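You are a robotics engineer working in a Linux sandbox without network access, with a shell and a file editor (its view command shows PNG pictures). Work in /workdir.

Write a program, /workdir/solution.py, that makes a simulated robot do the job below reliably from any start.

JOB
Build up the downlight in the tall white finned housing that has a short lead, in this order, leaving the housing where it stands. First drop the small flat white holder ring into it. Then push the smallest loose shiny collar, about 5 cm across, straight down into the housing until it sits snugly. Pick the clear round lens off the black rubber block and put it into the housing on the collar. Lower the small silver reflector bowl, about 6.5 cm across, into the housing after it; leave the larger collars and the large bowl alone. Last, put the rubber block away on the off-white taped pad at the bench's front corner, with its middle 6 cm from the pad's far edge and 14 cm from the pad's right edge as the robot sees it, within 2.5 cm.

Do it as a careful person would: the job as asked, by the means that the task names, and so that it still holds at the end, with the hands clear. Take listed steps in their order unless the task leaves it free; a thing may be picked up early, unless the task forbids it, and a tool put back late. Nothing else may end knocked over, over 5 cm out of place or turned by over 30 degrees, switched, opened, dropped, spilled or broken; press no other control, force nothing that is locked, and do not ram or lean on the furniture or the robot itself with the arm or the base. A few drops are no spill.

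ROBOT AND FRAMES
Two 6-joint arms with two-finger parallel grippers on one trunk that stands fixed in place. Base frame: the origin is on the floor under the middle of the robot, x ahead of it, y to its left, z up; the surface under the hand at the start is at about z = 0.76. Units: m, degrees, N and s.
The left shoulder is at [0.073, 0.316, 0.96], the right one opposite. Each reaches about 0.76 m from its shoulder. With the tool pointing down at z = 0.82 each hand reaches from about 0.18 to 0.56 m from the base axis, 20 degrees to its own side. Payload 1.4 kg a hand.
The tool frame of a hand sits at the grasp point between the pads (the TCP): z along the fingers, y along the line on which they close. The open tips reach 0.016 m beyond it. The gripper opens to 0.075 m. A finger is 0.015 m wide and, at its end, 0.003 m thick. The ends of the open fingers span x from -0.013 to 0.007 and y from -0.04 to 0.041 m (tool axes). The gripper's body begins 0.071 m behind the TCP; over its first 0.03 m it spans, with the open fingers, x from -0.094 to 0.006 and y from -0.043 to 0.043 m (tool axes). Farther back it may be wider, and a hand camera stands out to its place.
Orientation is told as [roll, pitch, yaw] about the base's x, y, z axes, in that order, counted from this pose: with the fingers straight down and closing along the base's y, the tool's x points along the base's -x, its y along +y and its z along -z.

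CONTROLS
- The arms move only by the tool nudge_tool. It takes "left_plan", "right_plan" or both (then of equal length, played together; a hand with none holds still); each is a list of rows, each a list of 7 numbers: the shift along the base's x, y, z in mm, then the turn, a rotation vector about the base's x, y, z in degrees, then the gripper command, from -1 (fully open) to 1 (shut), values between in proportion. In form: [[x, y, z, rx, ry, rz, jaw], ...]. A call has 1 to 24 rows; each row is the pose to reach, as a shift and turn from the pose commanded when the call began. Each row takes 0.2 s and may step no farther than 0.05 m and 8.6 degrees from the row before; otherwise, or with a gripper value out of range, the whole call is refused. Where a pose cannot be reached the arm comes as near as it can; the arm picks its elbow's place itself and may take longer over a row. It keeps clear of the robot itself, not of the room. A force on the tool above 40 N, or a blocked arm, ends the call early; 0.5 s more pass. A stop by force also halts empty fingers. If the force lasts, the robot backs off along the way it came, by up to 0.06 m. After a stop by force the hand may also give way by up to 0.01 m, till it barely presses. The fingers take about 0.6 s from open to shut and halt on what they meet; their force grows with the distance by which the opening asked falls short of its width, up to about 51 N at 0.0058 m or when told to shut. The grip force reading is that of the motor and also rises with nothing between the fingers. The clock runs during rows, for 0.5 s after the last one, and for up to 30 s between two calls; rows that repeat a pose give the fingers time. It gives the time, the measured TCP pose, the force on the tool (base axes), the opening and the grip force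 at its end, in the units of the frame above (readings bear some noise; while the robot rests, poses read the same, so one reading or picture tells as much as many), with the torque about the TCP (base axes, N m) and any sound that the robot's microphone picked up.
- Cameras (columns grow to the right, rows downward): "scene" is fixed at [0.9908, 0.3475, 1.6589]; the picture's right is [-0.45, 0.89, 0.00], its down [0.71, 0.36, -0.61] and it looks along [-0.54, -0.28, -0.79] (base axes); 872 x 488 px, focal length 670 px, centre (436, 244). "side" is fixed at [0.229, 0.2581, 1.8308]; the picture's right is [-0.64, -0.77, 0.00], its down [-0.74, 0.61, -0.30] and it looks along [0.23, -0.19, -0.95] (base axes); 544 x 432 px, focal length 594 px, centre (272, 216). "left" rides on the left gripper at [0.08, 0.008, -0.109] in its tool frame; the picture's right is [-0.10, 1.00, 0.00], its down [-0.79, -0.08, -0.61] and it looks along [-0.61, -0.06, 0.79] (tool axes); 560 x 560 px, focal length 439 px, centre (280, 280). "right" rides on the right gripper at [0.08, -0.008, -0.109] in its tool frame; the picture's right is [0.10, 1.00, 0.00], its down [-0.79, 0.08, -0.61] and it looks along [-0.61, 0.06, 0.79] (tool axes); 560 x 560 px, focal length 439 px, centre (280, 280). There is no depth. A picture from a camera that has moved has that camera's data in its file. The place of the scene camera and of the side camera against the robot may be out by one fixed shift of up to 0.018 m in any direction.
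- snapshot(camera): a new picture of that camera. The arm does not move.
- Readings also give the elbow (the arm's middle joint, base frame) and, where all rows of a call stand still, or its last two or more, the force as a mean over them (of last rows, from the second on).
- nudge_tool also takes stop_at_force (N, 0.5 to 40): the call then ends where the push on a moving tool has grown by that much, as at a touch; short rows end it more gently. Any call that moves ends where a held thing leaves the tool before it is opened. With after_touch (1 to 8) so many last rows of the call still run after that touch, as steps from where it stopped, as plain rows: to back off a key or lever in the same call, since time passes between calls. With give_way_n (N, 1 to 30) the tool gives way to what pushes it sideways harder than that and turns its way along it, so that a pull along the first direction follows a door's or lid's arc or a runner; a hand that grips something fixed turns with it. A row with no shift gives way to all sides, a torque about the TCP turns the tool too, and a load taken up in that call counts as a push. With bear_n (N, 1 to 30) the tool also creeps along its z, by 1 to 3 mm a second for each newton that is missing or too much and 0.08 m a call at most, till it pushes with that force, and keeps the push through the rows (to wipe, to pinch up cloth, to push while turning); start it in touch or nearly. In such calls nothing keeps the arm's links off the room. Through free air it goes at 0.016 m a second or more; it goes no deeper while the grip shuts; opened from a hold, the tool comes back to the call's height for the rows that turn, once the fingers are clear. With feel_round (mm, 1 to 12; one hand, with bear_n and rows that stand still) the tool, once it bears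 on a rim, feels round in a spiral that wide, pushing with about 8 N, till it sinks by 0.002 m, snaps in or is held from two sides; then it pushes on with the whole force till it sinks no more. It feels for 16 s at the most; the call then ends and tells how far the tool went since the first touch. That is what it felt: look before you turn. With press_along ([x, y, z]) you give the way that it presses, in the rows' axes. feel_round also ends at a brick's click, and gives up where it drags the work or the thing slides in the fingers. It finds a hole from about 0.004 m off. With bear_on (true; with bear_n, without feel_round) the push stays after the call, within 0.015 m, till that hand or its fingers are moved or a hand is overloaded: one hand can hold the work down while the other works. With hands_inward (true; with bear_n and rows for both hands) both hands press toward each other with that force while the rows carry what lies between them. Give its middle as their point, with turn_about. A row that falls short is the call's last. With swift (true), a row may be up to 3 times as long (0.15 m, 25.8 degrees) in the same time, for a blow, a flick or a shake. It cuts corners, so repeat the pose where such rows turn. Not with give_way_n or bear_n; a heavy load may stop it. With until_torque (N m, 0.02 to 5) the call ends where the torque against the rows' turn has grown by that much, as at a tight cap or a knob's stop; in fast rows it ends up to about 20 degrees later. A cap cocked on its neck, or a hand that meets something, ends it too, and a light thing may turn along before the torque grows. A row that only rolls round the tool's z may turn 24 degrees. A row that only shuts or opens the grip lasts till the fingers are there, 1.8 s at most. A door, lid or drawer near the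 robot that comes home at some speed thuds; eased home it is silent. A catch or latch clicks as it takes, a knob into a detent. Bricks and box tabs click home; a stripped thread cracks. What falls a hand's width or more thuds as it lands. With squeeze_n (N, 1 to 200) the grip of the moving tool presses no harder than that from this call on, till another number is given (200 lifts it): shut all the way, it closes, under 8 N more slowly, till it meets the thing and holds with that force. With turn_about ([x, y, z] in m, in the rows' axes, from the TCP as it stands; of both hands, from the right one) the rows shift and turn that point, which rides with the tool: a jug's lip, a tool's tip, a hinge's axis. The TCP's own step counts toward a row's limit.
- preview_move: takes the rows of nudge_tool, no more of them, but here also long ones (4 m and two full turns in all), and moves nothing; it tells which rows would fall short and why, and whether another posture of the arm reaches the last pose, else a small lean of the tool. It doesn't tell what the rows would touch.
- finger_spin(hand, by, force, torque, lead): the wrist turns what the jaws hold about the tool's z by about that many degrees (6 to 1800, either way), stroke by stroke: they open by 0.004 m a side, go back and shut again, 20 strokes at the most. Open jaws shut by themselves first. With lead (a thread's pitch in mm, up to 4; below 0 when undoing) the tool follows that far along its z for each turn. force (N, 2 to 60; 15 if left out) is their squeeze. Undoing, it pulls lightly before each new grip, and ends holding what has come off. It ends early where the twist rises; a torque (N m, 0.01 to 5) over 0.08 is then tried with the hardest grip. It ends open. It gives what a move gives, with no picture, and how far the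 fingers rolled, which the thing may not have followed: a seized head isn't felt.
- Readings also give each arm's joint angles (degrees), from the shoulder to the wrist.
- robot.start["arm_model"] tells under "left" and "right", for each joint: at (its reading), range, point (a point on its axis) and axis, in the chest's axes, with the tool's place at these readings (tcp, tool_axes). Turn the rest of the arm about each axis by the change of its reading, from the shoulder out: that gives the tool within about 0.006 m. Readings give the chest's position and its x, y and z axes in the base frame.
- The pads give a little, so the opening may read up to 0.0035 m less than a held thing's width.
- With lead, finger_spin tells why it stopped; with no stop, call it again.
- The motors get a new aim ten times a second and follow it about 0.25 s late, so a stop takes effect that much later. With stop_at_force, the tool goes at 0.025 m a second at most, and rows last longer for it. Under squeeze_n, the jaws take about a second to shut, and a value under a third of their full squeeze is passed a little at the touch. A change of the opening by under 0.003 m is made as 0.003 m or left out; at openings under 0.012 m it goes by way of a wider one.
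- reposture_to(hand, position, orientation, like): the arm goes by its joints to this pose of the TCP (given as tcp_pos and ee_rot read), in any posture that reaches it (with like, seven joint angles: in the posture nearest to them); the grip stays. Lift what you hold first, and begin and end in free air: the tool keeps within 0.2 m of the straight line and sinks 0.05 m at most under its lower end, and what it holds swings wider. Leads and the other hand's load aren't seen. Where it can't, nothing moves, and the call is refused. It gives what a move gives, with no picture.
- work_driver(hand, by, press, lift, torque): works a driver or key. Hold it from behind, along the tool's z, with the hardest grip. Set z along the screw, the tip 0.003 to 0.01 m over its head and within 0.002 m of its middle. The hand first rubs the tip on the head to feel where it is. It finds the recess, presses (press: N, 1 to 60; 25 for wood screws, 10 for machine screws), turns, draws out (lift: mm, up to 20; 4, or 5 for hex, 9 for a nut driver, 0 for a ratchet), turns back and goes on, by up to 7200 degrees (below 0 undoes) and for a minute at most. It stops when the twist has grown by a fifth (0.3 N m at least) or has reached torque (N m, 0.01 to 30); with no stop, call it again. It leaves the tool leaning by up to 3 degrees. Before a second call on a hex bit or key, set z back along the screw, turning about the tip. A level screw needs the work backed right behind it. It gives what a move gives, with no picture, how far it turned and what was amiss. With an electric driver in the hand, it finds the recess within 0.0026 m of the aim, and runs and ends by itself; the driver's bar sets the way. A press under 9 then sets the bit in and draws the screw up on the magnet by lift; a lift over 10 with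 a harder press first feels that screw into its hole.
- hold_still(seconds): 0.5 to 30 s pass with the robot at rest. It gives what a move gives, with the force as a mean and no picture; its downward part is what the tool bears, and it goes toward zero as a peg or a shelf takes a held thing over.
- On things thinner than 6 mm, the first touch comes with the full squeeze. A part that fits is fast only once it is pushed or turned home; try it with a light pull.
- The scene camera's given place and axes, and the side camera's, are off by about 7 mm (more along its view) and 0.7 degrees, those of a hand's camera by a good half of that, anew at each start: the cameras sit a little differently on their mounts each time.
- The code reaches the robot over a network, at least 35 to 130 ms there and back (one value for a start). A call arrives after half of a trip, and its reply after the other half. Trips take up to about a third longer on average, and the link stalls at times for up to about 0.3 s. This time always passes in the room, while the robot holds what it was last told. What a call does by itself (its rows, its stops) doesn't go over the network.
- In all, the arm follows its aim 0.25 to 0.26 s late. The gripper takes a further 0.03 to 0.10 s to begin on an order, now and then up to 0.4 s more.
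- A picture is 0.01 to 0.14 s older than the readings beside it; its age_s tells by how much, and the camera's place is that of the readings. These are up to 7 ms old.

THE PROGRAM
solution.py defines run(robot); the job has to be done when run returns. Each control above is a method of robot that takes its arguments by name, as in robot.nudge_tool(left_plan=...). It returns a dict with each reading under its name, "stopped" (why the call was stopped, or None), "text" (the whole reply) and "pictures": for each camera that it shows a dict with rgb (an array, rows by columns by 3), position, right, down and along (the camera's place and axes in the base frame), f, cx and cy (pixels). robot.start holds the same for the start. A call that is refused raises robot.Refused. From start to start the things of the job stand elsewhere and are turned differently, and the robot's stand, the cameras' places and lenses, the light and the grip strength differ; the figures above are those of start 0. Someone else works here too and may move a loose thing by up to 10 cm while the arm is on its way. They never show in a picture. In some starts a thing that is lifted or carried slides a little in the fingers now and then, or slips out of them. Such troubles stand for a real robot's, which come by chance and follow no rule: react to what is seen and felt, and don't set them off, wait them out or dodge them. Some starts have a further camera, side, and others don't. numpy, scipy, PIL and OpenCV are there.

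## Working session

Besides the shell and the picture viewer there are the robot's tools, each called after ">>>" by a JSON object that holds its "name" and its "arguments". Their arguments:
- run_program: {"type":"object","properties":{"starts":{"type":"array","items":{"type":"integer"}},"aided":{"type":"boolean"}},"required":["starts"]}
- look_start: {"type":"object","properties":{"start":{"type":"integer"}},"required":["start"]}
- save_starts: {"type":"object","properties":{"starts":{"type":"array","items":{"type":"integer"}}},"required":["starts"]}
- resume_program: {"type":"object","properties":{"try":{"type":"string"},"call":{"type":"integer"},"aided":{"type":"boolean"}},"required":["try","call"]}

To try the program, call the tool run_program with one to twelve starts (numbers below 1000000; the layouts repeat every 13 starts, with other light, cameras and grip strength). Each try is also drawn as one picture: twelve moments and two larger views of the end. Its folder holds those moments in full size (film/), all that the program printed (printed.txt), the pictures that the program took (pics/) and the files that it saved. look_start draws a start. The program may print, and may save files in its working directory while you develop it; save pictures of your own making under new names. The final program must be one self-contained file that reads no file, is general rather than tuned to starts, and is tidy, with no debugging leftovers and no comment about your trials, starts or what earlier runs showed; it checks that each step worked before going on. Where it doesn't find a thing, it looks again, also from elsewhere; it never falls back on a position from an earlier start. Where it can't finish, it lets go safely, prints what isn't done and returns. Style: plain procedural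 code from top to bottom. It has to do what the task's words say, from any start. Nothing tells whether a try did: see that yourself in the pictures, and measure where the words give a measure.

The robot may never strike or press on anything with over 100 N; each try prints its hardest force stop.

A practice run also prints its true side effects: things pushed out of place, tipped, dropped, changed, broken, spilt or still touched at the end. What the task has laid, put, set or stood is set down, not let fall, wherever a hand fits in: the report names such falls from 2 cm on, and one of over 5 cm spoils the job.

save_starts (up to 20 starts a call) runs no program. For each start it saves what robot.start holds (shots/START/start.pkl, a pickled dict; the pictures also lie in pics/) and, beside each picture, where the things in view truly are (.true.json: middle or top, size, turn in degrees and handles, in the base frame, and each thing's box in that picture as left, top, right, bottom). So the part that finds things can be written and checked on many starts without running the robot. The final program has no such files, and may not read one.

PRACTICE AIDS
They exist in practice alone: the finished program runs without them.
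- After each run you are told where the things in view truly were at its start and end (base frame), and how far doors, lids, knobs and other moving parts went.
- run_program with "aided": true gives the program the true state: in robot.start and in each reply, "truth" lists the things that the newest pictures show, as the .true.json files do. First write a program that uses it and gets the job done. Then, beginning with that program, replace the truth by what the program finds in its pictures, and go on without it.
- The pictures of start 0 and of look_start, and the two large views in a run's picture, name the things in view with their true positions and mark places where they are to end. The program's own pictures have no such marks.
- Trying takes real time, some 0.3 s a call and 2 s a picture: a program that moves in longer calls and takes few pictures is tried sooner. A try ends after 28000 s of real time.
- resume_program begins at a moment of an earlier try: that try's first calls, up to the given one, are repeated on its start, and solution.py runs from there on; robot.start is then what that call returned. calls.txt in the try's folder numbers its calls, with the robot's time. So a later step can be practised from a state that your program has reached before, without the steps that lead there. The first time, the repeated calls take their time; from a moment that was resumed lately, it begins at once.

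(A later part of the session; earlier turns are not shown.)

```bash
cd /workdir; ls; ls dev; wc -l dev/p*.py dev/hooks.py; cat dev/mk.sh; cat dev/p1.py dev/p2.py
```

```text
__pycache__
dev
mont.py
pics
runs
shots
solution.py
start0
tab.py
an4.py
an4b.py
an4c.py
ba.py
base.py
core.py
core_old.py
data.py
dbg.py
e1.py
e10.py
e11.py
e12.py
e13.py
e2.py
e3.py
e4.py
e5.py
e6.py
e7.py
e8.py
e9.py
fing.py
full.py
hooks.py
kin.py
meas.py
mk.sh
p1.py
p2.py
p3.py
p4.py
rect.py
rz.py
show.py
t1.py
t2.py
t3.py
t4.py
tips.py
view.py
vis.py
  117 dev/p1.py
  173 dev/p2.py
  248 dev/p3.py
  400 dev/p4.py
   60 dev/hooks.py
  998 total
cd /workdir; cat dev/p1.py dev/p2.py dev/p3.py dev/p4.py > dev/full.py; cat dev/full.py dev/hooks.py "$@" > solution.py; python3 -m py_compile solution.py
"""Builds up the downlight (ring, collar, lens, reflector) and puts the rubber block away on the pad.

The fixed cameras propose where things are; the hand's camera confirms and measures them by fitting their outlines.
A thing's place is the middle of its top. The hand's place is the point between the ends of its fingers.
"""
import cv2
import numpy as np
from scipy.ndimage import map_coordinates, maximum_filter
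from scipy.spatial.transform import Rotation

BENCH = 0.76
TRAVEL = BENCH + 0.115
UP = np.array([0.0, 0.0, 1.0])
FLAT = np.array([1.0, 1.0, 0.0])

# The arm. A rotation is counted from "fingers down, closing along y", like the robot's own readings.
TOOL_DOWN = np.diag([-1.0, 1.0, -1.0])
JOINTS = [0, 1, 3, 4, 5, 6]
TIP = np.array([-0.005, 0.0, -0.016])
FULL_GAP = 0.075
LAG = np.array([0.24, 0.9, 0.33, 0.38, 0.42, 0.28])
REACH = 0.665
# Sections through a finger, in tool axes: z, x of its sloping edge, thickness.
FINGER = np.array([(0.016, 0.001, 0.0025), (-0.006, -0.021, 0.007), (-0.024, -0.039, 0.015), (-0.052, -0.075, 0.029)])

# The things. circles: radius, height from the top, +1 where the picture gets lighter outward and -1 where darker.
# solid: heights and radii of a body that hides parts of the circles.
# looks: weighted cues for the coarse search, each on a band of some radius, height and width.
# grip: depth of the fingertips under the top, opening to go in with, opening to ask for, opening when it holds.
# seat: how far under the housing's rim the top of the part comes to lie.
THINGS = {
    "housing": dict(
        height=0.067, radius=0.047, circles=[(0.0461, 0.0, -1), (0.0359, 0.0, 1)],
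        looks=[("edge", 0.0461, 0.0, 0.0012, -0.6), ("edge", 0.0359, 0.0, 0.0012, 0.6)]),
    "ring": dict(
        height=0.003, radius=0.019, circles=[(0.019, 0.0, -1), (0.0088, 0.0, 1)],
        looks=[("edge", 0.019, 0.0, 0.0009, -0.65), ("edge", 0.0088, 0.0, 0.0009, 0.4), ("busy", 0.03, 0.0, 0.003, -0.4)],
        grip=(0.0045, 0.052, 0.0, 0.0365), seat=0.049),
    "collar": dict(
        height=0.028, radius=0.0265, circles=[(0.0249, -0.0134, 1), (0.0077, 0.0, 1)],
        solid=[(-0.0134, 0.019), (0.0, 0.0105)],
        looks=[("edge", 0.0245, -0.0134, 0.0009, 0.3), ("edge", 0.0077, 0.0, 0.0009, 0.3),
               ("edge", 0.0275, -0.0134, 0.0009, -0.18), ("busy", 0.016, -0.0134, 0.005, 0.68),
               ("busy", 0.038, -0.0134, 0.003, -0.36)],
        grip=(0.019, 0.066, 0.0, 0.051), seat=0.024),
    "lens": dict(
        height=0.003, radius=0.0225, circles=[(0.0224, 0.0, -1)],
        looks=[("edge", 0.0228, 0.0, 0.0009, -1.15), ("busy", 0.008, 0.0, 0.005, -0.25), ("busy", 0.034, 0.0, 0.003, -0.14)],
        grip=(0.0045, 0.058, 0.0, 0.0435), seat=0.021),
    "reflector": dict(
        height=0.025, radius=0.035, circles=[(0.0345, -0.0221, -1), (0.0213, 0.0, 1)],
        solid=[(-0.022, 0.0318), (-0.01, 0.029), (0.0, 0.024)],
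        looks=[("edge", 0.0345, -0.0221, 0.0009, -0.26), ("edge", 0.0213, 0.0, 0.0009, 0.6),
               ("edge", 0.031, -0.0221, 0.0009, 0.48), ("busy", 0.046, -0.0221, 0.003, -0.14)],
        grip=(0.0075, 0.02, 0.038, 0.0332), seat=0.009),
    "block": dict(
        height=0.024, radius=0.034,
        looks=[("light", 0.005, -0.012, 0.005, -1.1), ("light", 0.055, -0.012, 0.005, 1.1),
               ("busy", 0.062, -0.012, 0.004, -0.4)],
        grip=(0.013, 0.06, 0.0, 0.029)),
}
PARTS = ["ring", "collar", "lens", "reflector"]
BLOCK = np.array([0.06, 0.03, 0.024])
MOUTH = 0.0358
PAD = np.array([0.26, 0.31])
PAD_TOP = BENCH + 0.002
FROM_PAD_EDGES = np.array([-0.06, 0.14, 0.0])

TRIES = 6
WORK_AREA = np.array([0.17, -0.42]), np.array([0.8, 0.7])
# Where the hand looks next when a thing isn't found: bearing from its shoulder toward the other arm, and distance.
OUTLOOKS = [None, (-15, 0.5), (15, 0.55), (35, 0.55), (30, 0.38), (-5, 0.38), (-40, 0.45), (0, 0.66), (25, 0.66)]


# ---------------------------------------------------------------- geometry

def turn(vector):
    return cv2.Rodrigues(np.radians(np.array(vector, float)))[0]


def turn_between(a, b):
    return Rotation.from_matrix(b @ a.T).as_rotvec(degrees=True)


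def attitude(yaw, tilt):
    """The hand turned by yaw, its fingers pointing outward by tilt."""
    return turn([0, 0, yaw]) @ turn([0, -tilt, 0])


def level_distance(a, b):
    return float(np.hypot(a[0] - b[0], a[1] - b[1]))


def ring_of(count):
    angles = np.arange(count) * 2 * np.pi / count
    return np.stack([np.cos(angles), np.sin(angles), 0 * angles], 1)


def box(*sides):
    return np.stack(np.meshgrid(*sides), -1).reshape(-1, 3)


def finger_corners(sections, gap, side):
    return np.array([(x, side * (gap / 2 + y), z) for z, sloping, thick in sections
                     for x in (sloping, 0.007) for y in (0, thick)])


def hand_points(gap, rotation):
    """Points on the fingers, the gripper's body and the camera, measured from the fingertips."""
    depths = np.arange(0.016, -0.052, -0.001)
    sections = np.stack([np.interp(-depths, -FINGER[:, 0], column) for column in FINGER.T], 1)
    body = box(np.linspace(-0.094, 0.01, 6), np.linspace(-0.075, 0.075, 9), [-0.068])
    camera = box(np.linspace(0.055, 0.11, 4), np.linspace(-0.035, 0.035, 5), [-0.093, -0.125])
    points = np.vstack([finger_corners(sections, gap, -1), finger_corners(sections, gap, 1), body, camera])
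    return (points @ TOOL_DOWN - TIP) @ rotation.T


# ---------------------------------------------------------------- the arms

def new_arm(robot, side):
    """lean: how the hand truly stands against its reading. mount: where its camera truly sits."""
    arm = dict(robot=robot, side=side, model=robot.start["arm_model"][side], reply=robot.start,
               chest=np.array(robot.start["chest position"]), lean=np.eye(3), mount=np.zeros(3), calibrated=False,
               lag=np.array([LAG, LAG]), load=None)
    view, (position, rotation) = as_view(robot.start["pictures"][side]), read_pose(arm)
    arm.update(shoulder=arm["chest"] + arm["model"]["point"][0], aim=joint_angles(arm),
               camera=(view["axes"] @ (position - view["position"]), view["axes"] @ rotation))
    return arm


def reading(arm, name):
    return np.array(arm["reply"][arm["side"] + "_" + name], float)


def read_pose(arm):
    return reading(arm, "tcp_pos"), Rotation.from_euler("xyz", reading(arm, "ee_rot"), degrees=True).as_matrix()


def tip_pose(arm):
    position, rotation = read_pose(arm)
    rotation = arm["lean"] @ rotation
    return position + rotation @ TIP, rotation


def bearing(arm, point):
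    return np.degrees(np.arctan2(point[1] - arm["shoulder"][1], point[0] - arm["shoulder"][0]))


def forward(arm, angles):
    """The TCP's position and rotation at these joint angles, and the Jacobian."""
    model = arm["model"]
    rotation, shift, axes, points = np.eye(3), arm["chest"], [], []
    for angle, j in zip(angles, JOINTS):
        axis, point = np.array(model["axis"][j]) / np.linalg.norm(model["axis"][j]), np.array(model["point"][j])
        axes.append(rotation @ axis)
        points.append(rotation @ point + shift)
        rotation = rotation @ turn(axis * (angle - model["at"][j]))
        shift = points[-1] - rotation @ point
    position = rotation @ model["tcp"] + shift
    jacobian = np.vstack([np.cross(axes, position - np.array(points)).T, np.array(axes).T])
    return position, rotation @ np.array(model["tool_axes"]).T @ TOOL_DOWN, jacobian


def inverse(arm, tip, rotation):
    """The joint angles that come nearest to a pose of the fingertips, and whether they reach it."""
    position, rotation = tip - rotation @ TIP, arm["lean"].T @ rotation
    limits = np.array(arm["model"]["range"])[JOINTS] + [2.0, -2.0]
    limits[2, 0] = 24.0
    angles = np.array([bearing(arm, tip) * (1 if arm["side"] == "right" else -1), 40, 70, 50, 90, 0])
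    for _ in range(30):
        at, facing, jacobian = forward(arm, angles)
        error = np.r_[position - at, 0.05 * np.radians(turn_between(facing, rotation))]
        jacobian[3:] *= 0.05
        free = np.ones(6, bool)
        for _ in range(2):
            step = np.zeros(6)
            step[free] = np.degrees(np.linalg.lstsq(jacobian[:, free], error, rcond=1e-4)[0])
            free &= ~((angles <= limits[:, 0]) & (step < 0) | (angles >= limits[:, 1]) & (step > 0))
        if np.abs(step).max() < 0.002:
            break
        angles = np.clip(angles + step * min(1.0, 25 / np.abs(step).max()), *limits.T)
    return angles, np.linalg.norm(error) < 5e-5


def joint_angles(arm):
    """The joint readings, refined by the finer reading of the pose."""
    rounded = reading(arm, "joint angles")[JOINTS]
    at, facing, jacobian = forward(arm, rounded)
    position, rotation = read_pose(arm)
    error = np.r_[(position - at) / 1e-4, np.radians(turn_between(facing, rotation)) / 6e-4]
    jacobian = np.radians(jacobian) / np.repeat([1e-4, 6e-4], 3)[:, None]
    return rounded + np.linalg.solve(jacobian.T @ jacobian + np.eye(6) / 0.04 ** 2, jacobian.T @ error)


def drive(arm, aim):
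    """Sets the joints' aims. A move that is stopped, by a knock or by a thing slipping out, raises RuntimeError."""
    position, rotation, _ = forward(arm, aim)
    arm["reply"] = arm["robot"].reposture_to(
        hand=arm["side"], position=position.tolist(), like=np.insert(aim, 2, 0.0).tolist(),
        orientation=Rotation.from_matrix(rotation).as_euler("xyz", degrees=True).tolist())
    arm["aim"] = joint_angles(arm) if arm["reply"]["stopped"] else aim
    if arm["reply"]["stopped"]:
        raise RuntimeError(arm["reply"]["stopped"])


def shift_joints(arm, change):
    """Turns the joints, aiming each beyond its goal by the lag that its friction has shown so far."""
    angles = joint_angles(arm)
    way = np.sign(change) * (np.abs(change) > 0.03)
    entry = (way > 0).astype(int), np.arange(6)
    scale = np.array([1, level_distance(forward(arm, angles + change)[0], arm["shoulder"]) / 0.5, 1, 1, 1, 1])
    lag = arm["lag"][entry] * scale
    lag = np.where(np.abs(change) < 0.5, np.maximum(lag, (arm["aim"] - angles) * way - 0.5 * np.abs(change)), lag)
    drive(arm, np.where(way == 0, arm["aim"], angles + change + way * lag))
    shown = (arm["aim"] - joint_angles(arm)) * way / scale
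    moved = ((joint_angles(arm) - angles) * way > 0.15) & (shown < LAG + 0.55)
    arm["lag"][entry] += 0.25 * moved * (np.maximum(shown, 0) - arm["lag"][entry])


def move(arm, tip, rotation):
    shift_joints(arm, inverse(arm, tip, rotation)[0] - joint_angles(arm))


def trim(arm, miss, within):
    """A short move by the shoulder and the wrist's pitch alone; a joint with next to nothing to do is left still."""
    position, _, jacobian = forward(arm, joint_angles(arm))
    lever = jacobian[:3] + np.cross(jacobian[3:].T, tip_pose(arm)[0] - position).T
    joints = [0, 3] if abs(miss[2]) < 0.002 else [0, 3, 1]
    change = np.zeros(6)
    change[joints] = np.degrees(np.linalg.solve(lever[:len(joints), joints], miss[:len(joints)]))
    change *= np.abs(np.radians(change)) * np.linalg.norm(lever, axis=0) > 0.5 * within
    shift_joints(arm, change)


def settle(arm, tip, within, tries=4):
    """Trims the fingertips' place. Returns how far they stay above it, as they do when something bears them."""
    for _ in range(tries):
        miss = tip - tip_pose(arm)[0]
        if np.hypot(*miss[:2]) < within and abs(miss[2]) < 0.002:
            break
        trim(arm, miss, within)
    return tip_pose(arm)[0][2] - tip[2]


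def rise(arm, height=TRAVEL):
    tip, rotation = tip_pose(arm)
    if tip[2] < height - 0.008:
        move(arm, tip * FLAT + height * UP, rotation)


def travel(arm, tip, rotation):
    """Goes to a pose by way of a height that clears everything on the bench."""
    rise(arm)
    start, facing = tip_pose(arm)
    end, swing = tip * FLAT + max(tip[2], TRAVEL) * UP, turn_between(facing, rotation)
    legs = int(max(np.linalg.norm(end - start) / (0.08 if arm["load"] else 0.16), np.linalg.norm(swing) / 60)) + 1
    for share in np.arange(1, legs + 1) / legs:
        move(arm, start + share * (end - start), turn(share * swing) @ facing)
    if tip[2] < TRAVEL:
        move(arm, tip, rotation)


def rest(arm, shoulder):
    """Folds the arm up over its shoulder, clear of the work and of the cameras' view of it."""
    rise(arm, TRAVEL + 0.03)
    drive(arm, np.array([shoulder, -28, 100, 85, 90, 0]))


def set_gap(arm, gap, **options):
    jaw = float(np.clip(1 - 2 * gap / FULL_GAP, -1, 1))
    arm["reply"] = arm["robot"].nudge_tool(**{arm["side"] + "_plan": [[0] * 6 + [jaw]] * 4}, **options)


def least_tilt(arm, point, least=23):
    """How far the fingers must point outward to work at a point. At 23 degrees their wedge stands symmetric."""
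    yaw = bearing(arm, point)
    beyond = point + turn([0, 0, yaw]) @ [0.004, 0, 0.04]
    return next((tilt for tilt in range(least, 48, 2) if inverse(arm, beyond, attitude(yaw, tilt))[1]), 48)


def look_at(arm, point, into=False):
    """Brings a point into the hand camera's view; into rolls the camera round to look straight down a bore."""
    roll, sight = (108, [0.001, 0.067, -0.073]) if into else (0, [0.03, 0.0, -0.15])
    for tilt in range(12 if into else 0, 50, 3):
        rotation = attitude(bearing(arm, point), tilt) @ turn([0, 0, roll])
        if inverse(arm, point - rotation @ sight, rotation)[1]:
            break
    travel(arm, point - rotation @ sight, rotation)
```

```bash
cd /workdir; cat dev/p3.py
```

```text
# ---------------------------------------------------------------- pictures

def as_view(picture):
    grey = cv2.GaussianBlur(np.asarray(picture["rgb"], np.float32).mean(2), (0, 0), 0.8)
    return dict(grey=grey, free=np.ones(grey.shape, np.uint8), f=picture["f"],
                centre=np.array([picture["cx"], picture["cy"]]) - 0.5, position=np.array(picture["position"], float),
                axes=np.array([picture["right"], picture["down"], picture["along"]], float))


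def project(view, points):
    local = (points - view["position"]) @ view["axes"].T
    return view["centre"] + view["f"] * local[..., :2] / np.maximum(local[..., 2:], 1e-3)


def sample(image, pixels):
    return map_coordinates(image, [pixels[..., 1], pixels[..., 0]], order=1, mode="constant")


def cover(view, points, margin=5):
    """Marks the part of the picture that the hull of the points takes up as hidden."""
    hull = cv2.convexHull(np.clip(project(view, points), -3000, 3000).astype(np.int32))
    cv2.fillConvexPoly(view["free"], hull, 0)
    cv2.polylines(view["free"], [hull], True, 0, 2 * margin)


def hide(view, name, top):
    """Returns the view without what the thing takes up in it."""
    view, thing = dict(view, free=view["free"].copy()), THINGS[name]
    cover(view, np.vstack([top + (thing["radius"] + 0.0015) * ring_of(16) - drop * UP for drop in (0, thing["height"])]), 2)
    return view


def hand_view(arm):
    """A picture from the hand, with the camera's pose corrected and the gripper masked."""
    view = as_view(arm["robot"].snapshot(camera=arm["side"])["pictures"][arm["side"]])
    position, rotation = view["position"] + view["axes"].T @ arm["camera"][0], view["axes"].T @ arm["camera"][1]
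    tool = arm["lean"] @ rotation @ TOOL_DOWN
    view["position"] = position + arm["lean"] @ (view["position"] - position) + tool @ arm["mount"]
    view["axes"] = view["axes"] @ arm["lean"].T
    view.update(tcp=position, tool=tool, gap=float(reading(arm, "finger_gap")))
    for side in (-1, 1):
        for k in range(len(FINGER) - 1):
            cover(view, position + finger_corners(FINGER[k:k + 2], view["gap"], side) @ tool.T)
    cover(view, position + box([-0.094, 0.007], [-0.07, 0.07], [-0.052, -0.1]) @ tool.T)
    return view


def normals(view, points, tangents, outward):
    pixels = project(view, points)
    along = project(view, points + 1e-4 * tangents) - pixels
    across = np.stack([along[:, 1], -along[:, 0]], 1) / (np.linalg.norm(along, axis=1)[:, None] + 1e-12)
    side = np.sum(across * (project(view, points + 1e-4 * outward) - pixels), 1)
    return pixels, across * np.sign(side)[:, None]


def nearest_edges(view, pixels, across, polarity, reach):
    """Looks along each normal for the step in brightness nearest to the expected place."""
    offsets = np.arange(-reach - 0.75, reach + 0.8, 0.25)
    profile = sample(view["grey"], pixels[:, None] + offsets[:, None] * across[:, None])
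    slope = (profile[:, 4:] - profile[:, :-4]) * polarity[:, None]
    offsets = offsets[2:-2]
    best = np.argmax((np.sqrt(np.maximum(slope, 0)) * np.exp(-0.5 * (offsets / reach) ** 2))[:, 1:-1], 1) + 1
    before, peak, after = (slope[np.arange(len(best)), best + k] for k in (-1, 0, 1))
    fine = np.clip(0.5 * (before - after) / np.minimum(before - 2 * peak + after, -1e-6), -2, 2)
    return pixels + (offsets[best] + 0.25 * fine)[:, None] * across, peak


def fit_edges(view, outline, guess, spread, reaches, slack=1.0):
    """Fits outline(values) -> (points, tangents, outward, polarity, visible) to the picture's edges.

    Returns the values and the share of the visible outline that lies on an edge.
    """
    values = np.array(guess, float)
    for reach in reaches:
        points, tangents, outward, polarity, visible = outline(values)
        pixels, across = normals(view, points, tangents, outward)
        seen = visible & (sample(view["free"], pixels) > 0)
        edges, strength = nearest_edges(view, pixels, across, polarity, reach)
        weight = seen * np.clip(strength / 6 - 0.2, 0, 1)

        def misses(trial):
            return np.sum((project(view, outline(trial)[0]) - edges) * across, 1)

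        scale = max(0.35, reach / 5)
        for _ in range(4):
            miss = misses(values)
            slopes = np.array([misses(values + 0.01 * step) - miss for step in np.diag(spread)]).T / 0.01
            robust = weight / (1 + (miss / scale) ** 2) / (3 * scale) ** 2
            values = values + spread * np.linalg.solve(slopes.T @ (slopes * robust[:, None]) + np.eye(len(values)),
                                                       -slopes.T @ (robust * miss) - (values - guess) / spread)
    good = seen & (strength > 3) & (np.abs(misses(values)) < slack)
    return values, good.sum() / max(seen.sum(), 0.4 * visible.sum(), 1)


def best_shift(view, shape, shifts, step):
    """Of many shifts of an outline, the one that matches the picture best, and its score."""
    points, tangents, outward, polarity, visible = shape
    keep = np.flatnonzero(visible)[::2]
    across = step * normals(view, points, tangents, outward)[1][keep]
    pixels = project(view, points[keep] + shifts[:, None])
    inside, outside = sample(view["grey"], pixels - across), sample(view["grey"], pixels + across)
    contrast = np.clip((outside - inside) * polarity[keep] / (outside + inside + 1), -0.13, 0.13)
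    score = (contrast * sample(view["free"], pixels)).mean(1)
    return shifts[np.argmax(score)], score.max()


def calibrate_mount(arm, view):
    """Finds where the hand's camera sits from the outline of the open fingers."""
    rows = []
    for side in (-1, 1):
        corners = np.array([(-0.019, 0, -0.004), (0.001, 0, 0.016), (0.007, 0, 0.016), (0.007, 0.0025, 0.016),
                            (0.007, 0.0066, -0.004)])
        corners = (corners + [0, view["gap"] / 2, 0]) * [1, side, 1]
        outward = [(0, -side, 0), (0, -side, 0), (0, 0, 1), (0, side, 0)]
        for a, b, out, count in zip(corners, corners[1:], outward, (14, 4, 4, 14)):
            rows += [(a + (b - a) * (k + 0.5) / count, (b - a) / np.linalg.norm(b - a), out) for k in range(count)]
    points, tangents, outward = (np.array(column) @ view["tool"].T for column in zip(*rows))
    ones = np.ones(len(points))

    def outline(shift):
        return view["tcp"] + points + shift, tangents, outward, ones, ones > 0

    view = dict(view, free=np.ones_like(view["free"]))
    side = np.arange(-12, 13) * 0.001
    guess = best_shift(view, outline(0), box(side, side, side[::3]) @ view["axes"], 2.5)[0]
    shift, quality = fit_edges(view, outline, guess, np.full(3, 0.01), (4, 3, 2))
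    if quality > 0.6:
        arm["mount"] = arm["mount"] - view["tool"].T @ shift
    return quality > 0.6


def round_outline(view, name):
    """The circles of a round thing as a function of (place, tilt about x and y, unused yaw)."""
    thing, spokes = THINGS[name], ring_of(72)
    local = np.vstack([radius * spokes + height * UP for radius, height, _ in thing["circles"]])
    outward = np.vstack([spokes] * len(thing["circles"]))
    tangents = np.cross(UP, outward)
    polarity = np.repeat([circle[2] for circle in thing["circles"]], len(spokes))

    def outline(values):
        rotation = turn([values[3], values[4], 0])
        points = values[:3] + local @ rotation.T
        rays, visible = (view["position"] - points) @ rotation, np.ones(len(local), bool)
        for height, radius in thing.get("solid", []):
            passing = local + rays * ((height - local[:, 2]) / rays[:, 2])[:, None]
            visible &= (height <= local[:, 2]) | (np.hypot(*passing.T[:2]) > radius + 0.001)
        return points, tangents @ rotation.T, outward @ rotation.T, polarity, visible

    return outline


def block_outline(view):
    """The silhouette of the block as a function of (place, tilt about x and y, yaw)."""
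    rows = []
    for along, first, second in (np.roll(np.eye(3), k, 0) for k in range(3)):
        for a, b in ((first, second), (first, -second), (-first, second), (-first, -second)):
            rows += [((a + b + share * along) * BLOCK / 2 - BLOCK * UP / 2, along, a, b)
                     for share in np.linspace(-0.85, 0.85, int(along @ BLOCK / 0.0025))]
    columns = [np.array(column) for column in zip(*rows)]

    def outline(values):
        rotation = turn([values[3], values[4], 0]) @ turn([0, 0, values[5]])
        local, tangents, a, b = (column @ rotation.T for column in columns)
        rays = view["position"] - values[:3] - local
        return values[:3] + local, tangents, a + b, np.ones(len(a)), np.sum(rays * a, 1) * np.sum(rays * b, 1) < 0

    return outline


def measure(view, name, guess, span, depth=0.016, tilt=3.0):
    """Fits a thing within span of a guess. Returns its place, its tilt, its yaw and how much of its outline fits."""
    outline = block_outline(view) if name == "block" else round_outline(view, name)
    distance = np.linalg.norm(guess - view["position"])
    pitch = max(0.0012, 1.6 * distance / view["f"]) * (2 if name == "block" else 1)
    side = np.arange(-int(span / pitch), int(span / pitch) + 1) * pitch
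    along = np.arange(-round(depth / 0.008), round(depth / 0.008) + 1) * 0.008
    shifts = box(side, side, along) @ np.vstack([view["axes"][:2], (guess - view["position"]) / distance])
    matches = [(*best_shift(view, outline(np.r_[guess, 0, 0, yaw]), shifts, pitch * view["f"] / distance), yaw)
               for yaw in (range(-90, 90, 10) if name == "block" else [0])]
    shift, _, yaw = max(matches, key=lambda match: match[1])
    reaches = np.clip(np.array([8, 6, 4, 3, 2, 2]) * 0.2 / max(distance, 0.2), 2, 8)
    spread = np.array([0.02, 0.02, max(depth, 0.0003), tilt, tilt, 10])
    values, quality = fit_edges(view, outline, np.r_[guess + shift, 0, 0, yaw], spread, reaches)
    return dict(top=values[:3], tilt=np.r_[values[3:5], 0], yaw=values[5], quality=quality)


def top_view(view, image, low, size, height, cell):
    """The picture as seen from straight above, for things at the given height."""
    x, y = np.mgrid[:size[0], :size[1]] * cell
    pixels = project(view, np.stack([x + low[0], y + low[1], np.full(x.shape, height)], -1)).astype(np.float32)
    return cv2.remap(image, pixels[..., 0], pixels[..., 1], cv2.INTER_LINEAR)


def search(view, name, top, low, high, cell=0.0015):
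    """Places between two corners where the picture looks like the thing, as (score, place), the best first."""
    size, layers, total = tuple(int(n) for n in (np.subtract(high, low) / cell)), {}, 0
    fineness = cell * view["f"] / (view["position"][2] - top)
    grey = cv2.GaussianBlur(view["grey"], (0, 0), max(0.1, 0.3 * fineness))
    for cue, radius, height, width, weight in THINGS[name]["looks"]:
        if height not in layers:
            light = cv2.GaussianBlur(np.log(top_view(view, grey, low, size, top + height, cell) + 15), (0, 0), 0.6)
            free = cv2.erode(top_view(view, view["free"], low, size, top + height, cell), np.ones((5, 5)))
            layers[height] = light, np.array(np.gradient(light)), free.astype(np.float32)
        light, slopes, free = layers[height]
        half = int((radius + 3 * width) / cell) + 2
        spokes = np.mgrid[-half:half + 1, -half:half + 1].astype(np.float32)
        length = np.maximum(np.hypot(*spokes), 1e-3)
        band = np.exp(-0.5 * ((length * cell - radius) / width) ** 2)
        band /= band.sum()
        steep = np.hypot(*slopes)
        pairs = dict(edge=zip(slopes / np.maximum(steep, 0.05), band * spokes / length),
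                     busy=[(np.minimum(steep / 0.08, 1), band)], light=[(light, band)])[cue]
        share = cv2.filter2D(free, -1, band, borderType=cv2.BORDER_CONSTANT)
        value = sum(cv2.filter2D(image * free, -1, kernel, borderType=cv2.BORDER_CONSTANT) for image, kernel in pairs)
        total = total + np.where(share > 0.35, weight * value / np.maximum(share, 0.7 if cue == "edge" else 0.1), -9)
    peaks = np.argwhere((total == maximum_filter(total, 25)) & (total > 0.45))
    return sorted(((float(total[tuple(peak)]), np.r_[low + peak * cell, top]) for peak in peaks), key=lambda p: -p[0])


def pad_goal(view):
    """Where the block belongs as this picture has it, from the pad's far and right edges; None if they don't show."""
    low, size, cell = np.array([0.05, -0.65]), (190, 250), 0.004
    free = top_view(view, view["free"], low, size, PAD_TOP, cell).astype(np.float32)
    light = np.log(top_view(view, view["grey"], low, size, PAD_TOP, cell) + 15)
    light = np.clip(light - np.median(light[free > 0]), -0.1, 0.5) * free
    grid, matches = np.moveaxis(np.mgrid[-60:61, -60:61] * cell, 0, -1), []
    for yaw in range(-30, 31, 5):
        beyond = (np.abs(grid @ turn([0, 0, yaw])[:2, :2]) - PAD / 2).max(-1)
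        inner, outer = (beyond < 0) & (beyond > -0.04), (beyond > 0) & (beyond < 0.03)
        score = cv2.filter2D(light, -1, (inner / inner.sum() - outer / outer.sum()).astype(np.float32))
        matches.append((score.max(), *(low + cell * np.array(np.unravel_index(score.argmax(), size))), yaw))
    score, *guess = max(matches)
    shares = np.linspace(-0.9, 0.9, 50)[:, None]
    outward = np.repeat([[1.0, 0, 0], [0, -1.0, 0], [0, 1.0, 0]], len(shares), 0)
    tangents = np.cross(UP, outward)
    unit = outward + np.vstack([shares] * 3) * tangents

    def outline(values):
        rotation = turn([0, 0, values[2]])
        points = np.r_[values[:2], PAD_TOP] + unit * np.r_[PAD[0], values[3], 0] / 2 @ rotation.T
        return points, tangents @ rotation.T, outward @ rotation.T, -np.ones(len(unit)), np.ones(len(unit), bool)

    values, quality = fit_edges(view, outline, np.r_[guess, PAD[1]], np.array([0.02, 0.02, 5, 0.015]), (8, 6, 4, 3, 2), 1.5)
    if score < 0.12 or quality < 0.45:
        return None
    return np.r_[values[:2], PAD_TOP] + turn([0, 0, values[2]]) @ ([PAD[0] / 2, -values[3] / 2, 0] + FROM_PAD_EDGES)
```

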